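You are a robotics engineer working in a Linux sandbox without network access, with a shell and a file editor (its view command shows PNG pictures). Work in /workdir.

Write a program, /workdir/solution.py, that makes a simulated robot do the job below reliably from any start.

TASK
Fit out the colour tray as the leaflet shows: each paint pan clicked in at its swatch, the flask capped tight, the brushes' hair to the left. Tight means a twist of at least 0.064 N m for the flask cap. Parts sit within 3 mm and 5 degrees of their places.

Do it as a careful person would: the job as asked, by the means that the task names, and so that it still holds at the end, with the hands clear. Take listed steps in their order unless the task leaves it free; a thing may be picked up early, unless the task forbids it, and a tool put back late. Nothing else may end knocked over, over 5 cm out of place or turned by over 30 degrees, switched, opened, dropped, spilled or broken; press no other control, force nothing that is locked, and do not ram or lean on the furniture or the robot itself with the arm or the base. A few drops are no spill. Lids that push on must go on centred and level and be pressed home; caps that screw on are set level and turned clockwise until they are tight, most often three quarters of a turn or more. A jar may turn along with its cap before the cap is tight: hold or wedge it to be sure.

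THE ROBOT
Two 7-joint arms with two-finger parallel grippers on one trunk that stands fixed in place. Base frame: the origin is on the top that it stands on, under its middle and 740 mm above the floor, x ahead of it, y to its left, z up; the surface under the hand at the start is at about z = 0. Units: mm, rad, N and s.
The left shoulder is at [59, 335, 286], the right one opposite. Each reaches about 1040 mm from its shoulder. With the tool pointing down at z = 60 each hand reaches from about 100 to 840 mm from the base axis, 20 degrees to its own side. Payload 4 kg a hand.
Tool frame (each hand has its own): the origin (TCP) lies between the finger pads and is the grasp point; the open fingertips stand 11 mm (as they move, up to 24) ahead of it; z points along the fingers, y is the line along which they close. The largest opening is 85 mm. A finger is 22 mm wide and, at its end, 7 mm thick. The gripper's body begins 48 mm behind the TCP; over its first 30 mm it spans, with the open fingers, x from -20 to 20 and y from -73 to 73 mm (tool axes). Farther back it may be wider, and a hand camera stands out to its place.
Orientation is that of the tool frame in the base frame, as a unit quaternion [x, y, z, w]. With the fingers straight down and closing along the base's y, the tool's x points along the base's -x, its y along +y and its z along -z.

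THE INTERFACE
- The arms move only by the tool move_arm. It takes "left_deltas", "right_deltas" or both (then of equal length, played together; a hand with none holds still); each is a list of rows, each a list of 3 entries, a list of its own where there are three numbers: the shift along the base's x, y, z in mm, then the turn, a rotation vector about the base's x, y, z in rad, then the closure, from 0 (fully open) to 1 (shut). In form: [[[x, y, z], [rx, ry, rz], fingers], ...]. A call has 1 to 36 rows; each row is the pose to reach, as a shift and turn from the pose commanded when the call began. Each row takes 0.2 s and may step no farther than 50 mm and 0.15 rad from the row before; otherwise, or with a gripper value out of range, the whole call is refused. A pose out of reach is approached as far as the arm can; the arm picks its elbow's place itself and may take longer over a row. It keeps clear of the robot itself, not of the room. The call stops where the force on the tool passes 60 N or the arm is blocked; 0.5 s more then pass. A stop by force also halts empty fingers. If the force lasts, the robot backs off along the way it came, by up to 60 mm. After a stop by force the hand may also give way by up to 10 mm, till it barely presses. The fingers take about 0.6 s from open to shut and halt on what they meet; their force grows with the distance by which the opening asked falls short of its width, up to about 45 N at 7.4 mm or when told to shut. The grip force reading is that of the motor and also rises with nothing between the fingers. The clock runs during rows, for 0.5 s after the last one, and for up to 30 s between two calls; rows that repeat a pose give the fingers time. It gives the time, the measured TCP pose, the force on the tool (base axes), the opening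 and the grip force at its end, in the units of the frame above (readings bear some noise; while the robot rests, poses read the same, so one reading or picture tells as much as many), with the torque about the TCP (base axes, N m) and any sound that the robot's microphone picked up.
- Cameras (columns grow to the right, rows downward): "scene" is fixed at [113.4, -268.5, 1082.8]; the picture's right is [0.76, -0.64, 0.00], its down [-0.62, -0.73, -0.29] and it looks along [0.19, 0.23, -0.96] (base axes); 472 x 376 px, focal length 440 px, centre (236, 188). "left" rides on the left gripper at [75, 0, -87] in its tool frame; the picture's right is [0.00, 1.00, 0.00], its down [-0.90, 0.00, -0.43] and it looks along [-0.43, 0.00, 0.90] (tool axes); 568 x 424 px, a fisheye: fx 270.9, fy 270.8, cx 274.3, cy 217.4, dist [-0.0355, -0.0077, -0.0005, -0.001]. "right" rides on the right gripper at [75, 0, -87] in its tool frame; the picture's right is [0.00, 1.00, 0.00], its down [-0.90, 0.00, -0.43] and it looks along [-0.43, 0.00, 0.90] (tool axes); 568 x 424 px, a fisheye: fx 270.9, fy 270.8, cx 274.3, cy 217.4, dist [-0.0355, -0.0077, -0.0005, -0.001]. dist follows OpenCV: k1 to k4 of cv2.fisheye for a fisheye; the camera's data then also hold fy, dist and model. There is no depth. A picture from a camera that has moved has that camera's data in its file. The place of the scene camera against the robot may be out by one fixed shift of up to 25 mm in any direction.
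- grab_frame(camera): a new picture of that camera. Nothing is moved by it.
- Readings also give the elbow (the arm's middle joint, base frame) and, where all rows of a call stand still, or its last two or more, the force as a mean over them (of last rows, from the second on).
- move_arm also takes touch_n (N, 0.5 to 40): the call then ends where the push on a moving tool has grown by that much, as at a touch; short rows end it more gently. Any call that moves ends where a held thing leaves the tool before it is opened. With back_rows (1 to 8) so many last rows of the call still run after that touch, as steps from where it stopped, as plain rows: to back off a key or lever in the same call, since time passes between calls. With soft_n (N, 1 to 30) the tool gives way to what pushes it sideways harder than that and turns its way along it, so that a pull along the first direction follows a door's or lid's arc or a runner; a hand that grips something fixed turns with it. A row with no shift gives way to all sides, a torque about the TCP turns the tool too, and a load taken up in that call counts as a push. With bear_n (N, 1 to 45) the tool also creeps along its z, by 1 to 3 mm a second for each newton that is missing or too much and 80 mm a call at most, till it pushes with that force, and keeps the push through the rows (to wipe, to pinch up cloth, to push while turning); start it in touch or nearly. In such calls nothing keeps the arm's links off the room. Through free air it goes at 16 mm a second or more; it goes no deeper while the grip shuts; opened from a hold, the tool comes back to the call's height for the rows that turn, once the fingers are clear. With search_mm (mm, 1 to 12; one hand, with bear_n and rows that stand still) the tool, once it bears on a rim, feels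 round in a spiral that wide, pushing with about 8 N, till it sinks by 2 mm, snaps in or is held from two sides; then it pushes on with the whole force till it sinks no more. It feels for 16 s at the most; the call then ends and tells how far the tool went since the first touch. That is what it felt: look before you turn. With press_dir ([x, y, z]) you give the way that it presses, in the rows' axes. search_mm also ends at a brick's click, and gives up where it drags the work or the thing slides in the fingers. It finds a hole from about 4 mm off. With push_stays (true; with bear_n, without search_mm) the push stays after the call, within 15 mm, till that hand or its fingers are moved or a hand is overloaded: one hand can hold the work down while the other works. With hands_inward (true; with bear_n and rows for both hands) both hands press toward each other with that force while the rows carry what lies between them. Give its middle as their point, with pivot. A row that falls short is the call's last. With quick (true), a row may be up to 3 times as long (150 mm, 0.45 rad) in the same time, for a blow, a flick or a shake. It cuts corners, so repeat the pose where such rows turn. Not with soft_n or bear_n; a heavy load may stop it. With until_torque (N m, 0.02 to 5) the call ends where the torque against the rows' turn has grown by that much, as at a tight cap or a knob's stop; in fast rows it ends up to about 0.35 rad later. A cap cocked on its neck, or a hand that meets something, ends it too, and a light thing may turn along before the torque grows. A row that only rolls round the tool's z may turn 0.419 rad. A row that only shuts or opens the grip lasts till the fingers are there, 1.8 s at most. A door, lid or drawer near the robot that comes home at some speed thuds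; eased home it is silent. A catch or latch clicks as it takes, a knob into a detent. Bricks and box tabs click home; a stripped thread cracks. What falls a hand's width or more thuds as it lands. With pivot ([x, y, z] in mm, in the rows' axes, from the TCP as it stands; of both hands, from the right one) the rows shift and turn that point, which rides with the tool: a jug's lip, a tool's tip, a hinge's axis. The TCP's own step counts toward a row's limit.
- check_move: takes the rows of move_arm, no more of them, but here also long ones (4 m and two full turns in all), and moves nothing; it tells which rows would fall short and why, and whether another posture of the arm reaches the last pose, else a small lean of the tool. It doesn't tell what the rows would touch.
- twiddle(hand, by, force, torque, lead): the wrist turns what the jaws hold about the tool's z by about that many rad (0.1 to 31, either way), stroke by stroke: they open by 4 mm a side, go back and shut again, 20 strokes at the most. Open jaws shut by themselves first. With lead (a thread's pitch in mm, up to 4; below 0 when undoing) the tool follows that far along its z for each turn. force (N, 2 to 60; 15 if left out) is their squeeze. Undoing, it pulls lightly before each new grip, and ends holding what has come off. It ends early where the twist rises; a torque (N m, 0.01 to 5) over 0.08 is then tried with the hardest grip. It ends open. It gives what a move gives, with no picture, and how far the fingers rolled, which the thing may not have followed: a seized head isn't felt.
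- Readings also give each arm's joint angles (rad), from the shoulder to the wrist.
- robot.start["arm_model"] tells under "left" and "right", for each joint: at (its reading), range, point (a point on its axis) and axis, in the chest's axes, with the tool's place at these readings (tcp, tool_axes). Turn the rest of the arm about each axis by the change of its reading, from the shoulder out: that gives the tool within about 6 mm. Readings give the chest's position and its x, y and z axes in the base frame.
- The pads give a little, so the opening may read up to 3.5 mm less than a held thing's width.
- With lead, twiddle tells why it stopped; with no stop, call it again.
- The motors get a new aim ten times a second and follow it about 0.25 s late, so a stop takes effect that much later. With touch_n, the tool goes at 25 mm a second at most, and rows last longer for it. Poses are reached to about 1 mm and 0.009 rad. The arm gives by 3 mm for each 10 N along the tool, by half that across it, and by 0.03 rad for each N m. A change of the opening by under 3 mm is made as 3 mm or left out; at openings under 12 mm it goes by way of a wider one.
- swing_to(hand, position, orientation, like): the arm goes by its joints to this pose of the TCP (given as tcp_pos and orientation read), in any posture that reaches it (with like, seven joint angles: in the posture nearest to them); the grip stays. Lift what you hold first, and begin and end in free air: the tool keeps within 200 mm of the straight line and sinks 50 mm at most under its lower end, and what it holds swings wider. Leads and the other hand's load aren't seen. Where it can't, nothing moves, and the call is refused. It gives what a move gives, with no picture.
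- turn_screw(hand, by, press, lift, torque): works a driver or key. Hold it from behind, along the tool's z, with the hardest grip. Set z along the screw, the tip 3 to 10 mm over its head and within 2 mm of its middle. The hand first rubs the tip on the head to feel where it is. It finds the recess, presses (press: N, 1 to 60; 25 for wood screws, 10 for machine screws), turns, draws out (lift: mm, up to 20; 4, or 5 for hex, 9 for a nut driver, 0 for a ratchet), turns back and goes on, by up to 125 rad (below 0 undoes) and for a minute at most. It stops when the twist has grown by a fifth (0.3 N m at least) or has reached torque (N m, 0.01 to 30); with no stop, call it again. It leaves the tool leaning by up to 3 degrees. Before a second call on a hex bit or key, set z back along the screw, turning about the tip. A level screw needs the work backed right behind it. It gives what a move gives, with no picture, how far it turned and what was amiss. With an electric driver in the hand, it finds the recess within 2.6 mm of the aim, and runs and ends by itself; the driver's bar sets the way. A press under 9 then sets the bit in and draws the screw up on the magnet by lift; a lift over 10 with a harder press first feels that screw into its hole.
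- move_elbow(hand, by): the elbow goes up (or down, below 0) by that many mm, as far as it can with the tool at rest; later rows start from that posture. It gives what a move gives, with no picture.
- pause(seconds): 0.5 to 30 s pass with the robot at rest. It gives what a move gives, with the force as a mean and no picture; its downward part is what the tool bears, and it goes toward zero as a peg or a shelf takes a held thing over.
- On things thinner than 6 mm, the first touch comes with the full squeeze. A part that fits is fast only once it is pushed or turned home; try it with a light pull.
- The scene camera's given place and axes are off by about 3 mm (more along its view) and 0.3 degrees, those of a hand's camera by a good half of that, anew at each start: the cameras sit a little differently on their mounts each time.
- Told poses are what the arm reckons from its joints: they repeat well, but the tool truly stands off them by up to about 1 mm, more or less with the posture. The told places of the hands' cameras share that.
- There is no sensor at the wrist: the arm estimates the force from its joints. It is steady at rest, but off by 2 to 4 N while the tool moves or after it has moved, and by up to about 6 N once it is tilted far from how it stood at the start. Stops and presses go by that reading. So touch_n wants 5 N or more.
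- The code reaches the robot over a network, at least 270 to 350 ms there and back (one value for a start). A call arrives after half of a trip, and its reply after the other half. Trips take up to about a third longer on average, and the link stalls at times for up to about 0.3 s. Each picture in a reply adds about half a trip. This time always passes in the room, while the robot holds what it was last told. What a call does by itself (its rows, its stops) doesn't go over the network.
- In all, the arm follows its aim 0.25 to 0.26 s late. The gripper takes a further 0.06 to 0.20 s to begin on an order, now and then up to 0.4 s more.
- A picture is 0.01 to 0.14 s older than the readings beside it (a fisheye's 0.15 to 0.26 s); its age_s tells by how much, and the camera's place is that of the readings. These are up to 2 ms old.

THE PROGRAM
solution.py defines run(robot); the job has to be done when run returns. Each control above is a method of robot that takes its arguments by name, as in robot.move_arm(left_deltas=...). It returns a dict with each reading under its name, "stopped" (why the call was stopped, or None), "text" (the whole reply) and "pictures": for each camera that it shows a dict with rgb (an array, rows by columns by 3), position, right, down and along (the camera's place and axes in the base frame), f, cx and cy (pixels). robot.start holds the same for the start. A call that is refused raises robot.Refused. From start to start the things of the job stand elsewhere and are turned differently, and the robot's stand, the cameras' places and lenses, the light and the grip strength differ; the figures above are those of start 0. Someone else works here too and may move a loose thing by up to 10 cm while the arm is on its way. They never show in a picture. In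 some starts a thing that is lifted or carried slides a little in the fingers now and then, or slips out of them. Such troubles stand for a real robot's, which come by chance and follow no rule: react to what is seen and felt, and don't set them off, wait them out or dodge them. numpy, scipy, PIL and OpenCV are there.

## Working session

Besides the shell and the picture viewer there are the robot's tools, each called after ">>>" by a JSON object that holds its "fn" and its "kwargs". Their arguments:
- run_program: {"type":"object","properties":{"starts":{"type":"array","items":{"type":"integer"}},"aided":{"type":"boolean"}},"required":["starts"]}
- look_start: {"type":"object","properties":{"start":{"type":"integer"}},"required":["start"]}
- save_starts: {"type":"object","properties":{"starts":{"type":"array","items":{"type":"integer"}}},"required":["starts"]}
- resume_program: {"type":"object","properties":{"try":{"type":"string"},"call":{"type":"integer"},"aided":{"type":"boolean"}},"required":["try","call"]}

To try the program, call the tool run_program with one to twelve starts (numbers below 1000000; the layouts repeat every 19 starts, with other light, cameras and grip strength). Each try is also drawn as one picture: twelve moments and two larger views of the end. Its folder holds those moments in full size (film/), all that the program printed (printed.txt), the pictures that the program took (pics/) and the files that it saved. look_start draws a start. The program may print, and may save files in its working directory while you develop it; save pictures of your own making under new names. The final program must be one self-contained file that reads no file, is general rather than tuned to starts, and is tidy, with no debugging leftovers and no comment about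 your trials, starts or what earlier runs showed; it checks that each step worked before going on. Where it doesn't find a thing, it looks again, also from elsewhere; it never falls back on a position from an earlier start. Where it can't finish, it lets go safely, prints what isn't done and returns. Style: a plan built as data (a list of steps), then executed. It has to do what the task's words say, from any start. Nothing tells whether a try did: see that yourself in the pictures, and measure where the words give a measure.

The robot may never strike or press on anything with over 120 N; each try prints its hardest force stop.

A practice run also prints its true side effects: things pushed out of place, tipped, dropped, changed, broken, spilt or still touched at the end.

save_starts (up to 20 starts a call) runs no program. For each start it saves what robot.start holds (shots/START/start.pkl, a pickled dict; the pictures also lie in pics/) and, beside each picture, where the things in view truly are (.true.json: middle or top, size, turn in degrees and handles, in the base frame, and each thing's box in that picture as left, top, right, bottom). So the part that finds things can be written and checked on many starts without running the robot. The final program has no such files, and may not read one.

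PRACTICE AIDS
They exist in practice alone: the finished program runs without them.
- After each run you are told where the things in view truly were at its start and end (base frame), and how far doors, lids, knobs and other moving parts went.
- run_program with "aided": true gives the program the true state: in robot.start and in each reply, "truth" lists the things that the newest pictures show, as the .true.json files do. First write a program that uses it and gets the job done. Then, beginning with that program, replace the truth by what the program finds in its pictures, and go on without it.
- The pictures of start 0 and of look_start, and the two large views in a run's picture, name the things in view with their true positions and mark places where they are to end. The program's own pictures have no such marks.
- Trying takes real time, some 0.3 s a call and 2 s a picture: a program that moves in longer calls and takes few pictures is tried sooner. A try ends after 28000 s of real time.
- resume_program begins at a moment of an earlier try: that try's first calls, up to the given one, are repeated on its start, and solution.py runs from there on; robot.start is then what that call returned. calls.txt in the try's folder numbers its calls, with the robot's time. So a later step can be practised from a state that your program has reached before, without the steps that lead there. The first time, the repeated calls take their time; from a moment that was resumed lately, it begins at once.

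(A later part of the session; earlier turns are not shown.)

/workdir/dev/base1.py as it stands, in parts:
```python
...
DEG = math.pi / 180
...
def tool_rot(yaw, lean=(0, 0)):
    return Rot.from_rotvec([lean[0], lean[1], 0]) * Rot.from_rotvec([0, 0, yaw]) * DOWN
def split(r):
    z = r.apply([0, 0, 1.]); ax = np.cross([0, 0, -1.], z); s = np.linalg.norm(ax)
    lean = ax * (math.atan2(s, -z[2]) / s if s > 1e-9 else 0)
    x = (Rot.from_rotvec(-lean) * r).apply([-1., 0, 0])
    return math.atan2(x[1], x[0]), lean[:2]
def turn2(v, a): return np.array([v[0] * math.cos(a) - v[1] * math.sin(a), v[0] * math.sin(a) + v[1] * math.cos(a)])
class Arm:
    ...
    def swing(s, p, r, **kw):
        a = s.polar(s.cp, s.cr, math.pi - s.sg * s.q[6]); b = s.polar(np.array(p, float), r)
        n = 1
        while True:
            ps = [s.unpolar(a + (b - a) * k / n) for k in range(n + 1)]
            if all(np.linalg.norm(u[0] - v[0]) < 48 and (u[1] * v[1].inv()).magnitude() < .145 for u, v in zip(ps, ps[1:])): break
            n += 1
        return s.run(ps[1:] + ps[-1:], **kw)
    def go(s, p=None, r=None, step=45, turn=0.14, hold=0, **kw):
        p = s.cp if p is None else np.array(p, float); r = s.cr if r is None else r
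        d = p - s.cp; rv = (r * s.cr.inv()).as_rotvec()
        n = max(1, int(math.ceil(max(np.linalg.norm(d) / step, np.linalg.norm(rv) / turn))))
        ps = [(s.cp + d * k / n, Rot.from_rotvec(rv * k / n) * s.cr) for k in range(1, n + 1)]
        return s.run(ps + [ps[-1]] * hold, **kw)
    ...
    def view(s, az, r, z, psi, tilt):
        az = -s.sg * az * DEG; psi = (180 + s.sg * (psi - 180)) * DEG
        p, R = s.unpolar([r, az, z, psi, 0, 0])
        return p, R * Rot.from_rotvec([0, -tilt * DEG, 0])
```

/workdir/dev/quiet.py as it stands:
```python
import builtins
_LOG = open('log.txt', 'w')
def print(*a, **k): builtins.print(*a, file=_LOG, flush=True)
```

```bash
cd /workdir && python3 - <<'EOF'
import re
for l in open('runs/010_start0/log.txt'):
    l=l.rstrip()
    if 'TRUTH' in l:
        t=eval(l.split('TRUTH')[1]); print('   T',[(x['name'][:6],x['centre'],x['yaw'],x['tilt']) for x in t])
    elif l.startswith(('right_','chest','left_joint','left_elbow','left_orient')): pass
    else: print(re.sub(r"q \[.*?\] sw \S+",'',l)[:330])
EOF
```

```text
   2.1 right [ 440. -330.  240.] -> [ 439.8 -330.5  240.3] w 85.1 F [-0.3  0.5 -0.6] 
   5.7 left [262. 128.  90.] -> [261.6 128.5  90. ] w 51.1 F [ 1.4  0.1 -0.4] 
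   7.2 left [262.  128.   28.5] -> [262.  127.8  29. ] w 51.1 F [ 0.8 -0.9  0.4] 
   9.1 left [262.  128.   28.5] -> [261.8 127.9  28.9] w 30.0 F [ 0.4 -0.9  0.3] 
44.2
  10.3 left [262. 128.  80.] -> [262.3 128.2  80.7] w 30.0 F [ 0.   1.1 -0.7] 
   T [('colour', [332.0, -65.0, 17.0], -90.0, 0), ('pink p', [262.0, 129.0, 57.0], -79.0, 0)]
  12.9 left [387. -20.  80.] -> [386.9 -20.6  80. ] w 30.0 F [-0.8  0.2 -1.8] 
  14.1 left [387. -20.  52.] -> [386.8 -19.7  52.2] w 30.0 F [ 0.4 -0.2  0. ] 
   T [('colour', [332.0, -65.0, 17.0], -90.0, 0), ('pink p', [387.0, -19.0, 29.0], -90.0, 0)]
  16.8 left [387. -20.  36.] -> [386.6 -19.6  46.7] w 30.0 F [ 0.1 -0.3  1.4]  stopped in row 7 (left hand): the force on the tool changed by as much as was asked; the commanded pose now lies on the row's line, as far along as the tool got ["stopped in row 7 (left hand): the force on the tool changed by as much as was asked; the
   T [('colour', [332.0, -65.0, 17.0], -90.0, 0), ('pink p', [387.0, -19.0, 24.0], -90.0, 0)]
  19.5 left [386.6 -19.6  46.7] -> [386.7 -19.9  42.5] w 30.0 F [-3.6  3.7 18.8]   ['heard: snap']
time_s: 19.5
left_tcp_pos: [386.7, -19.9, 42.5]
left_force: [-3.6, 3.7, 18.8]
left_mean force: [-3.56, 3.5, 15.6]
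left_moment: [0.28, 0.34, 0.12]
left_gripper_width: 30.0
left_grasp_force: 43.9
left joints allow a turn about the tool's z of: [3.142, -4.712]
heard: snap
   T [('colour', [332.0, -65.0, 17.0], -90.0, 0), ('pink p', [387.0, -19.0, 20.0], -90.0, 0)]
  22.1 left [386.7 -19.9  42.5] -> [386.7 -19.8  42.5] w 42.9 F [ 0.2 -0.8  0.8] 
  23.4 left [387. -20.  80.] -> [387.1 -20.1  71.4] w 42.9 F [ 0.1 -2.3 -0.2] 
   T [('colour', [332.0, -65.0, 17.0], -90.0, 0), ('pink p', [387.0, -19.0, 20.0], -90.0, 0)]
  25.9 left [387. -20.  80.] -> [387.3 -19.6  70.9] w 0.0 F [ 0.5 -2.1  0. ] 
  27.0 left [387. -20.  56.] -> [387.3 -19.4  48.8] w 0.0 F [-0.3  1.   3.5] 
  28.4 left [387. -20.  40.] -> [387.1 -19.2  48.8] w 0.0 F [ 0.  -0.2  0.6]  stopped in row 3 (left hand): the force on the tool changed by as much as was asked; the commanded pose now lies on the row's line, as far along as the tool got ["stopped in row 3 (left hand): the force on the tool changed by as much as was asked; the 
  31.1 left [387.1 -19.2  48.8] -> [387.3 -19.5  48.6] w 0.0 F [-6.3  8.8 29. ] 
  32.1 left [387. -20.  80.] -> [387.  -20.8  65.1] w 0.0 F [ 0.1 -0.7 -0.1] 
   T [('colour', [332.0, -65.0, 17.0], -90.0, 0), ('pink p', [387.0, -19.0, 20.0], -90.0, 0)]
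  34.6 left [392. 165.  90.] -> [391.6 165.2  75.8] w 50.7 F [-0.2 -0.2  0.2] 
  36.6 left [392.  165.   28.5] -> [392.9 164.3  19.7] w 52.9 F [ 0.1  2.3 19.1] 
  38.3 left [392.  165.   28.5] -> [391.  164.   23.5] w 30.0 F [1.3 1.3 3.8]  stopped in row 1 (left hand): the force on the tool passed its limit at 60 N (the readings are from after the stop); the commanded pose is now the measured one ['stops so far: 1, the hardest at 60 N', 'stopped in row 1 (left hand): the force on the to
33.5
  39.5 left [392. 165.  80.] -> [392.6 165.4  80.2] w 30.0 F [ 1.1 -0.2 -0.3]   ['stops so far: 1, the hardest at 60 N']
   T [('colour', [332.0, -65.0, 17.0], -90.0, 0), ('yellow', [393.0, 166.0, 62.0], -83.0, 0)]
  41.7 left [387.   65.5  80. ] -> [387.1  64.7  79.3] w 30.0 F [ 0.7 -1.6 -0.5]   ['stops so far: 1, the hardest at 60 N']
  43.0 left [387.   65.5  52. ] -> [387.3  65.4  51.6] w 30.0 F [ 0.7 -2.   0. ]   ['stops so far: 1, the hardest at 60 N']
   T [('colour', [332.0, -65.0, 17.0], -90.0, 0), ('yellow', [387.0, 66.0, 34.0], -90.0, 0)]
  46.4 left [387.   65.5  36. ] -> [387.7  65.6  42.2] w 30.0 F [0.9 0.1 1.1]  stopped in row 10 (left hand): the force on the tool changed by as much as was asked; the commanded pose now lies on the row's line, as far along as the tool got ['stops so far: 1, the hardest at 60 N', "stopped in row 10 (left hand): the force on the
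   T [('colour', [332.0, -65.0, 17.0], -90.0, 0), ('yellow', [388.0, 66.0, 25.0], -90.0, 0)]
  49.1 left [387.7  65.6  42.2] -> [387.7  65.4  42.1] w 30.0 F [-2.6  2.7 18.2]   ['stops so far: 1, the hardest at 60 N']
time_s: 49.1
left_tcp_pos: [387.7, 65.4, 42.1]
left_force: [-2.6, 2.7, 18.2]
left_mean force: [-2.78, 2.72, 18.01]
left_moment: [0.21, 0.26, 0.13]
left_gripper_width: 30.0
left_grasp_force: 44.9
left joints allow a turn about the tool's z of: [3.142, -5.061]
stops so far: 1, the hardest at 60 N
   T [('colour', [332.0, -65.0, 17.0], -90.0, 0), ('yellow', [388.0, 66.0, 25.0], -90.0, 0)]
  51.7 left [387.7  65.4  42.1] -> [387.6  65.3  42.2] w 42.9 F [ 0.8  0.1 -0.1]   ['stops so far: 1, the hardest at 60 N']
  52.8 left [387.   65.5  80. ] -> [387.   65.3  72. ] w 42.9 F [ 1.8 -1.4 -0.2]   ['stops so far: 1, the hardest at 60 N']
   T [('colour', [332.0, -65.0, 17.0], -90.0, 0), ('yellow', [388.0, 66.0, 25.0], -90.0, 0)]
  55.3 left [387.   65.5  80. ] -> [386.8  65.3  71.5] w 0.0 F [ 1.5 -1.  -0.3]   ['stops so far: 1, the hardest at 60 N']
  56.3 left [387.   65.5  56. ] -> [387.1  64.5  53.4] w 0.0 F [ 0.1  0.1 14.3]   ['stops so far: 1, the hardest at 60 N']
  57.9 left [387.   65.5  40. ] -> [386.8  64.2  53.5] w 0.0 F [ 0.9 -1.4  1.8]  stopped in row 4 (left hand): the force on the tool changed by as much as was asked; the commanded pose now lies on the row's line, as far along as the tool got ['stops so far: 1, the hardest at 60 N', "stopped in row 4 (left hand): the force on the
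  60.6 left [386.8  64.2  53.5] -> [387.2  64.4  53.3] w 0.0 F [-3.6  2.6 29.6]   ['stops so far: 1, the hardest at 60 N']
  61.6 left [387.   65.5  80. ] -> [386.7  66.9  66.1] w 0.0 F [1.4 0.  1.2]   ['stops so far: 1, the hardest at 60 N']
   T [('colour', [332.0, -65.0, 17.0], -90.0, 0), ('yellow', [388.0, 67.0, 22.0], -89.0, 1)]
  64.4 left [392. 247.  90.] -> [391.5 248.6  77.1] w 51.4 F [ 0.  -0.3  1.9]   ['stops so far: 1, the hardest at 60 N']
  66.4 left [392.  247.   28.5] -> [391.4 247.6  20.7] w 49.2 F [-0.7  0.7 16.8]   ['stops so far: 1, the hardest at 60 N']
  67.7 left [392.  247.   28.5] -> [389.6 247.5  23.5] w 30.3 F [ 1.  -0.2  2.9]  stopped in row 1 (left hand): the force on the tool passed its limit at 60 N (the readings are from after the stop); the commanded pose is now the measured one ['stops so far: 2, the hardest at 60 N', 'stopped in row 1 (left hand): the force on the
35.7
  69.0 left [392. 247.  80.] -> [393.1 247.1  79.4] w 30.3 F [1.6 1.2 1.2]   ['stops so far: 2, the hardest at 60 N']
   T [('colour', [332.0, -65.0, 17.0], -90.0, 0), ('purple', [393.0, 248.0, 62.0], 69.0, 0)]
  72.1 left [388.5 -49.   80. ] -> [389.2 -48.6  79.5] w 30.0 F [ 1.  -0.8  1.3]   ['stops so far: 2, the hardest at 60 N']
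  73.4 left [388.5 -49.   52. ] -> [388.8 -48.9  50.9] w 30.0 F [ 2.2 -0.8  0. ]   ['stops so far: 2, the hardest at 60 N']
   T [('colour', [332.0, -65.0, 17.0], -90.0, 0), ('purple', [389.0, -49.0, 34.0], 89.0, 0)]
  76.8 left [388.5 -49.   36. ] -> [389.8 -48.8  42.2] w 30.0 F [ 1.9 -0.3  1.6]  stopped in row 10 (left hand): the force on the tool changed by as much as was asked; the commanded pose now lies on the row's line, as far along as the tool got ['stops so far: 2, the hardest at 60 N', "stopped in row 10 (left hand): the force on 
   T [('colour', [332.0, -65.0, 17.0], -90.0, 0), ('purple', [390.0, -49.0, 25.0], 89.0, 0)]
  79.5 left [389.8 -48.8  42.2] -> [389.8 -48.9  42. ] w 30.0 F [-1.3  3.7 19.2]   ['stops so far: 2, the hardest at 60 N']
time_s: 79.5
left_tcp_pos: [389.8, -48.9, 42.0]
left_force: [-1.3, 3.7, 19.2]
left_mean force: [-1.03, 3.44, 17.52]
left_moment: [0.08, 0.37, 0.08]
left_gripper_width: 30.0
left_grasp_force: 36.8
left joints allow a turn about the tool's z of: [3.142, -4.538]
stops so far: 2, the hardest at 60 N
   T [('colour', [332.0, -65.0, 17.0], -90.0, 0), ('purple', [390.0, -49.0, 24.0], 89.0, 1)]
  82.3 left [389.8 -48.9  42. ] -> [389.9 -48.9  42.1] w 42.9 F [ 1.4 -0.2  0.2]   ['stops so far: 2, the hardest at 60 N']
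  83.3 left [388.5 -49.   80. ] -> [388.4 -49.2  69.7] w 42.9 F [ 0.9 -0.5 -1.1]   ['stops so far: 2, the hardest at 60 N']
   T [('colour', [332.0, -65.0, 17.0], -90.0, 0), ('purple', [390.0, -49.0, 22.0], 89.0, 11)]
  85.9 left [388.5 -49.   80. ] -> [388.3 -49.3  69.8] w 0.0 F [ 0.8 -0.4 -1. ]   ['stops so far: 2, the hardest at 60 N']
  87.0 left [388.5 -49.   56. ] -> [387.5 -48.3  51.4] w 0.0 F [-3.4  4.5 11.8]   ['stops so far: 2, the hardest at 60 N']
  88.5 left [388.5 -49.   40. ] -> [387.3 -48.1  51.5] w 0.0 F [-0.6  1.9  2.4]  stopped in row 3 (left hand): the force on the tool changed by as much as was asked; the commanded pose now lies on the row's line, as far along as the tool got ['stops so far: 2, the hardest at 60 N', "stopped in row 3 (left hand): the force on the
  91.1 left [387.3 -48.1  51.5] -> [387.3 -48.2  51. ] w 0.0 F [-6.9  9.2 29.4]   ['stops so far: 2, the hardest at 60 N']
  92.2 left [388.5 -49.   80. ] -> [388.7 -49.9  65.4] w 0.0 F [ 1.  -0.8 -0.8]   ['stops so far: 2, the hardest at 60 N']
   T [('colour', [332.0, -65.0, 17.0], -90.0, 0), ('purple', [390.0, -49.0, 22.0], 89.0, 11)]
  95.8 left [238. 247.  90.] -> [257.2 229.1  75.1] w 51.4 F [ 0.9  0.5 -0.3]   ['left hand out of reach, approached as far as the arm can: row 10 (row 10: joint 4 at its end (1 is at the shoulder); short by 26.0 mm and 0.105 rad)', 'stops so far: 2, the hardest at 60 N']
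  97.3 left [238.  247.   28.5] -> [256.7 229.9  73. ] w 51.4 F [0.5 0.1 1.2]   ['left hand out of reach, approached as far as the arm can: row 1 (row 1: joint 4 at its end (1 is at the shoulder); short by 25.0 mm and 0.0 rad)', 'stops so far: 2, the hardest at 60 N']
  99.5 left [256.7 229.9  73. ] -> [256.6 229.9  73. ] w 21.5 F [0.3 0.1 1.2]   ['stops so far: 2, the hardest at 60 N']
0.1
 101.0 left [238. 247.  80.] -> [255.4 231.2  74.1] w 21.5 F [1.2 0.6 0.5]   ['left hand out of reach, approached as far as the arm can: row 1 (row 1: joint 4 at its end (1 is at the shoulder); short by 24.0 mm and 0.0 rad)', 'stops so far: 2, the hardest at 60 N']
   T [('colour', [332.0, -65.0, 17.0], -90.0, 0), ('teal p', [238.0, 247.0, 6.0], 172.0, 0)]
 104.6 left [335.5  64.5  80. ] -> [335.6  64.4  80.1] w 21.5 F [1.2 0.6 1.5]   ['stops so far: 2, the hardest at 60 N']
 105.8 left [335.5  64.5  52. ] -> [335.   64.3  52.1] w 21.5 F [ 1.2 -0.6  1.3]   ['stops so far: 2, the hardest at 60 N']
   T [('colour', [332.0, -65.0, 17.0], -90.0, 0), ('teal p', [238.0, 247.0, 6.0], 172.0, 0)]
 109.2 left [335.5  64.5  36. ] -> [335.6  64.1  42.7] w 21.5 F [0.8 0.  1.8]  stopped in row 10 (left hand): the force on the tool changed by as much as was asked; the commanded pose now lies on the row's line, as far along as the tool got ['stops so far: 2, the hardest at 60 N', "stopped in row 10 (left hand): the force on the
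   T [('colour', [332.0, -65.0, 17.0], -90.0, 0), ('teal p', [238.0, 247.0, 6.0], 172.0, 0)]
 120.5 left [335.6  64.1  42.7] -> [334.1  50.3  42.7] w 21.5 F [ 1.7 -3.1  5.5]   ['the left tool went since the first touch: [-1.6, -13.7, 0.0]', 'stops so far: 2, the hardest at 60 N']
time_s: 120.5
left_tcp_pos: [334.1, 50.3, 42.7]
left_force: [1.7, -3.1, 5.5]
left_mean force: [0.26, 0.14, 8.19]
left_moment: [0.05, 0.26, 0.2]
left_gripper_width: 21.5
left_grasp_force: 0.2
left joints allow a turn about the tool's z of: [3.491, -4.887]
the left tool went since the first touch: [-1.6, -13.7, 0.0]
stops so far: 2, the hardest at 60 N
   T [('colour', [330.0, -83.0, 17.0], -89.0, 0), ('teal p', [238.0, 247.0, 6.0], 172.0, 0)]
 123.3 left [334.1  50.3  42.7] -> [334.5  50.2  42.8] w 42.5 F [ 0.8 -0.9 -0.8]   ['stops so far: 2, the hardest at 60 N']
 124.3 left [335.5  64.5  80. ] -> [334.3  67.7  76.1] w 42.5 F [-0.4  0.3  0.2]   ['stops so far: 2, the hardest at 60 N']
   T [('colour', [330.0, -83.0, 17.0], -89.0, 0), ('teal p', [238.0, 247.0, 6.0], 172.0, 0)]
 126.9 left [335.5  64.5  80. ] -> [334.5  66.9  76.4] w 0.0 F [-0.4 -0.3  0.3]   ['stops so far: 2, the hardest at 60 N']
 128.0 left [335.5  64.5  56. ] -> [333.8  66.8  52.1] w 0.0 F [0.1 0.1 0. ]   ['stops so far: 2, the hardest at 60 N']
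 130.8 left [335.5  64.5  40. ] -> [334.9  66.8  42.5] w 0.0 F [-0.7  1.1  0.9]  stopped in row 10 (left hand): the force on the tool changed by as much as was asked; the commanded pose now lies on the row's line, as far along as the tool got ['stops so far: 2, the hardest at 60 N', "stopped in row 10 (left hand): the force on t
 133.4 left [334.9  66.8  42.5] -> [334.9  66.9  42.4] w 0.0 F [-5.   6.6 30.4]   ['stops so far: 2, the hardest at 60 N']
 134.5 left [335.5  64.5  80. ] -> [335.2  64.4  68. ] w 0.0 F [-0.5  1.3  0.5]   ['stops so far: 2, the hardest at 60 N']
   T [('colour', [330.0, -83.0, 17.0], -89.0, 0), ('teal p', [238.0, 247.0, 6.0], 172.0, 0)]
 136.8 left [330. 200.  40.] -> [329.6 200.1  28.7] w 0.0 F [0.6 0.4 1.3]   ['stops so far: 2, the hardest at 60 N']
 138.6 left [330. 200.   0.] -> [330.3 200.1  23.6] w 0.0 F [1.1 0.5 3. ]  stopped in row 5 (left hand): the force on the tool changed by as much as was asked; the commanded pose now lies on the row's line, as far along as the tool got ['stops so far: 2, the hardest at 60 N', "stopped in row 5 (left hand): the force on the tool 
 140.5 left [330.3 200.1  23.6] -> [330.3 200.1  23.6] w 0.0 F [0.9 0.4 2.9]   ['stops so far: 2, the hardest at 60 N']
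 141.5 left [330. 200.  50.] -> [329.7 200.7  50.1] w 0.0 F [1.1 1.  1.9]   ['stops so far: 2, the hardest at 60 N']
 142.8 left [330. 200.  40.] -> [329.5 200.2  40. ] w 30.0 F [1.3 1.1 2.1]   ['stops so far: 2, the hardest at 60 N']
 145.9 left [330. 200.   0.] -> [329.9 199.9  23.2] w 30.0 F [1.  0.5 2. ]  stopped in row 11 (left hand): the force on the tool changed by as much as was asked; the commanded pose now lies on the row's line, as far along as the tool got ['stops so far: 2, the hardest at 60 N', "stopped in row 11 (left hand): the force on the to
 147.7 left [329.9 199.9  23.2] -> [330.1 200.   23.2] w 30.0 F [1.3 0.5 1.3]   ['stops so far: 2, the hardest at 60 N']
 148.8 left [330. 200.  50.] -> [329.7 200.4  50.4] w 30.0 F [ 1.3 -0.1  1.4]   ['stops so far: 2, the hardest at 60 N']
 150.1 left [330. 200.  40.] -> [329.4 200.1  39.9] w 46.6 F [ 1.2 -0.8  2.5]   ['stops so far: 2, the hardest at 60 N']
 153.3 left [330. 200.   0.] -> [329.4 200.2  21.2] w 46.6 F [-0.3 -0.4  4.1]  stopped in row 12 (left hand): the force on the tool changed by as much as was asked; the commanded pose now lies on the row's line, as far along as the tool got ['stops so far: 2, the hardest at 60 N', "stopped in row 12 (left hand): the force on the
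 155.2 left [329.4 200.2  21.2] -> [329.6 200.2  21.2] w 47.4 F [-0.6 -0.4  3.5]   ['stops so far: 2, the hardest at 60 N']
 156.2 left [330. 200.  50.] -> [329.9 200.   50. ] w 46.6 F [0.9 0.1 0.4]   ['stops so far: 2, the hardest at 60 N']
 157.5 left [330. 200.  40.] -> [330.3 199.6  40.1] w 84.7 F [1.4 0.1 1.6]   ['stops so far: 2, the hardest at 60 N']
 161.8 left [330. 200.   0.] -> [330.1 200.1  10.5] w 85.1 F [ 2.6 -0.7  3.5]  stopped in row 17 (left hand): the force on the tool changed by as much as was asked; the commanded pose now lies on the row's line, as far along as the tool got ['stops so far: 2, the hardest at 60 N', "stopped in row 17 (left hand): the force on the
 163.6 left [330.1 200.1  10.5] -> [330.1 200.1  10.6] w 85.1 F [ 2.1 -0.6  3.1]   ['stops so far: 2, the hardest at 60 N']
 164.7 left [330. 200.  50.] -> [330.  199.9  50.2] w 84.7 F [ 1.5 -1.1  0.1]   ['stops so far: 2, the hardest at 60 N']
 166.5 left [330. 200.  80.] -> [330.  199.7  80.4] w 0.0 F [-0.1 -0.1  1.5]   ['stops so far: 2, the hardest at 60 N']
 168.3 left [272.  65.  80.] -> [271.1  64.1  80. ] w 0.0 F [ 2.  -0.1  1.1]   ['stops so far: 2, the hardest at 60 N']
 169.4 left [272.  65.  50.] -> [271.4  65.3  50. ] w 0.0 F [-0.1 -0.3  0.7]   ['stops so far: 2, the hardest at 60 N']
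 171.6 left [272.  65.  30.] -> [272.2  64.9  42.5] w 0.0 F [ 1.1 -0.3  1. ]  stopped in row 7 (left hand): the force on the tool changed by as much as was asked; the commanded pose now lies on the row's line, as far along as the tool got ['stops so far: 2, the hardest at 60 N', "stopped in row 7 (left hand): the force on the to
 173.4 left [272.2  64.9  42.5] -> [272.3  64.9  42.5] w 0.0 F [ 0.8 -0.1  0.5]   ['stops so far: 2, the hardest at 60 N']
 175.1 left [272.  65. 150.] -> [271.7  65.2 150.1] w 0.0 F [ 0.8 -0.8  1.4]   ['stops so far: 2, the hardest at 60 N']
```

```bash
cd /workdir
cat > dev/e6.py <<'EOF'
def sync(A): A.cp, A.cr = A.p.copy(), A.r
def exact(A, p, r=None, tol=.25):
    r = A.cr if r is None else r
    A.go(p, r, hold=1)
    for _ in range(3):
        if np.linalg.norm(A.p - p) < tol: break
        sync(A); A.go(p, r, hold=1)
def lift(A, z):
    sync(A); A.go([A.p[0], A.p[1], z], hold=1); sync(A)
def run(robot):
    R = Arm(robot, 'right'); L = Arm(robot, 'left')
    T = {}
    for t in robot.start['truth']: T.setdefault(t['name'], t)
    tr = T['colour tray']
    def W(x, y): return np.array(tr['centre'][:2]) + turn2((x, y), tr['yaw'] * DEG)
    def truth(name, side='left'):
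        t = robot.grab_frame(camera=side)['truth']
        print('   TRUTH', [x for x in t if name in x['name'] or 'tray' in x['name']])
        for x in t:
            if 'tray' in x['name']: tr.update(x)
    R.swing(*R.view(0, 380, 240, 35, 0))
    for name, k, y, off in [('pink', 3, 55, (1.5, 0)), ('yellow', 0, 55, (0, -1.5)), ('purple', 4, 55, (-1.5, 1.5)), ('red', 2, 55, (-2.5, -1)), ('green', 1, 1, (0, 0))]:
        t = T[name + ' paint pan']; p = t['centre']; yaw = (t['yaw'] % 180) * DEG
        if yaw < 20 * DEG: yaw += math.pi
        L.swing([p[0], p[1], 90], tool_rot(yaw), grip=.45); exact(L, [p[0], p[1], 29.5])
        L.go(grip=.75, hold=3)
        L.go([p[0], p[1], 80])
        w = W(-132 + 29 * k + off[0], y + off[1])
        L.swing([w[0], w[1], 80], tool_rot(tr['yaw'] * DEG % math.pi)); L.go([w[0], w[1], 56]); exact(L, [w[0], w[1], 50]); truth(name)
        L.go(hold=3, bear_n=20, search_mm=3); truth(name)
        L.go(grip=.55, hold=1); lift(L, 80)
    L.swing(*L.view(0, 380, 240, 35, 0))
    # name, tray x, y, tool yaw against the part's, tool yaw against the tray's, opening, tip height, width
    for name, x, y, dy, ty, op, tip, wd, off in [('putty eraser', 62, 2, 0, 0, 50, 7, 34, (0, 0)), ('china mixing tile', 94, -60, 0, 0, 66, 7, 48, (0, 0)), ('brass dipper cup', 122, 60, None, 0, 54, 14, 36, (0, 0)), ('square water flask', 62, 60, 0, 0, 54, 22, 34, (0, 0))]:
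        t = T[name]; p = t['centre']; az = math.atan2(p[1] + 330, p[0] - 60)
        yaw = (t['yaw'] * DEG if dy is not None else 0); yaw = az + .6 + (yaw - az - .6) % math.pi
        ext = 21.3 if wd > 40 else 23
        R.swing([R.cp[0], R.cp[1], 150], R.cr)
        if 'flask' in name: p = p
        R.swing([p[0], p[1], 110], tool_rot(yaw), grip=1 - op / 85); exact(R, [p[0], p[1], tip + ext])
        R.go(grip=1 - (wd - 8) / 85, hold=3)
        R.go([p[0], p[1], 130]); truth(name[:5], 'right')
        w = W(x + off[0], y + off[1]); z = tip + ext + 19
        R.swing([w[0], w[1], 130], tool_rot(tr['yaw'] * DEG % math.pi)); R.go([w[0], w[1], z + 8]); exact(R, [w[0], w[1], z + 2]); truth(name[:5], 'right')
        R.go(hold=3, bear_n=15, search_mm=3); truth(name[:5], 'right')
        R.go(grip=1 - (wd + 8) / 85, hold=1); lift(R, 130)
    truth('', 'right')
EOF
cat dev/quiet.py dev/base1.py dev/e6.py > solution.py; cat > dev/showlog.py <<'EOF'
import re,sys
for l in open(sys.argv[1]):
    l=l.rstrip()
    if 'TRUTH' in l:
        t=eval(l.split('TRUTH')[1]); print('   T',[(x['name'][:6],x['centre'],x['yaw'],x['tilt']) for x in t])
    elif l.startswith(('right_','chest','left_')): pass
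    else: print(re.sub(r"q \[.*?\] sw \S+",'',l).replace('the force on the tool','F')[:230])
EOF
```

```text
(no output)
```

>>> {"fn": "run_program", "kwargs": {"starts": [0], "aided": true}}

```text
start 0: the program ran to its end; ended at 320 s after 167 calls; force stops 0; side effects: none; picture: runs/011_start0/film.png
truly, at the start (base frame, mm): colour tray middle [332.0, -65.0, 17.0], turned -90.0 degrees; square water flask middle [259.0, -341.0, 26.0], turned -76.0 degrees; brass dipper cup middle [451.0, -264.0, 14.0], turned -44.0 degrees; brass dipper cup middle [146.0, -268.0, 14.0], turned -165.0 degrees; putty eraser middle [181.0, -158.0, 8.0], turned -20.0 degrees; china mixing tile middle [487.0, -407.0, 8.0], turned -135.0 degrees; red pocket brush middle [512.0, -81.0, 16.0], turned -86.0 degrees; blue pocket brush middle [475.0, -83.0, 16.0], turned -86.0 degrees; yellow paint pan middle [392.0, 165.0, 6.0], turned -83.0 degrees; orange paint pan middle [120.0, 162.0, 6.0], turned 12.0 degrees; red paint pan middle [510.0, 104.0, 6.0], turned 114.0 degrees; pink paint pan middle [262.0, 128.0, 6.0], turned -79.0 degrees; purple paint pan middle [392.0, 247.0, 6.0], turned 70.0 degrees; blue paint pan middle [107.0, 107.0, 6.0], turned -91.0 degrees; teal paint pan middle [238.0, 247.0, 6.0], turned 172.0 degrees; green paint pan middle [493.0, 203.0, 6.0], turned -136.0 degrees
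truly, at the end (base frame, mm): colour tray middle [327.0, -65.0, 17.0], turned -89.0 degrees; square water flask middle [259.0, -341.0, 26.0], turned -76.0 degrees; brass dipper cup middle [388.0, -186.0, 28.0], turned -132.0 degrees; brass dipper cup middle [146.0, -268.0, 14.0], turned -165.0 degrees; putty eraser middle [181.0, -158.0, 8.0], turned -20.0 degrees; china mixing tile middle [269.0, -160.0, 22.0], turned -89.0 degrees; red pocket brush middle [512.0, -81.0, 16.0], turned -86.0 degrees; blue pocket brush middle [475.0, -83.0, 16.0], turned -86.0 degrees; yellow paint pan middle [381.0, 68.0, 20.0], turned -91.0 degrees; orange paint pan middle [120.0, 162.0, 6.0], turned 12.0 degrees; red paint pan middle [382.0, 10.0, 20.0], turned 91.0 degrees; pink paint pan middle [382.0, -19.0, 20.0], turned -89.0 degrees; purple paint pan middle [382.0, -48.0, 20.0], turned 91.0 degrees; blue paint pan middle [107.0, 107.0, 6.0], turned -91.0 degrees; teal paint pan middle [238.0, 247.0, 6.0], turned 172.0 degrees; green paint pan middle [327.0, 38.0, 20.0], turned -90.0 degrees
```

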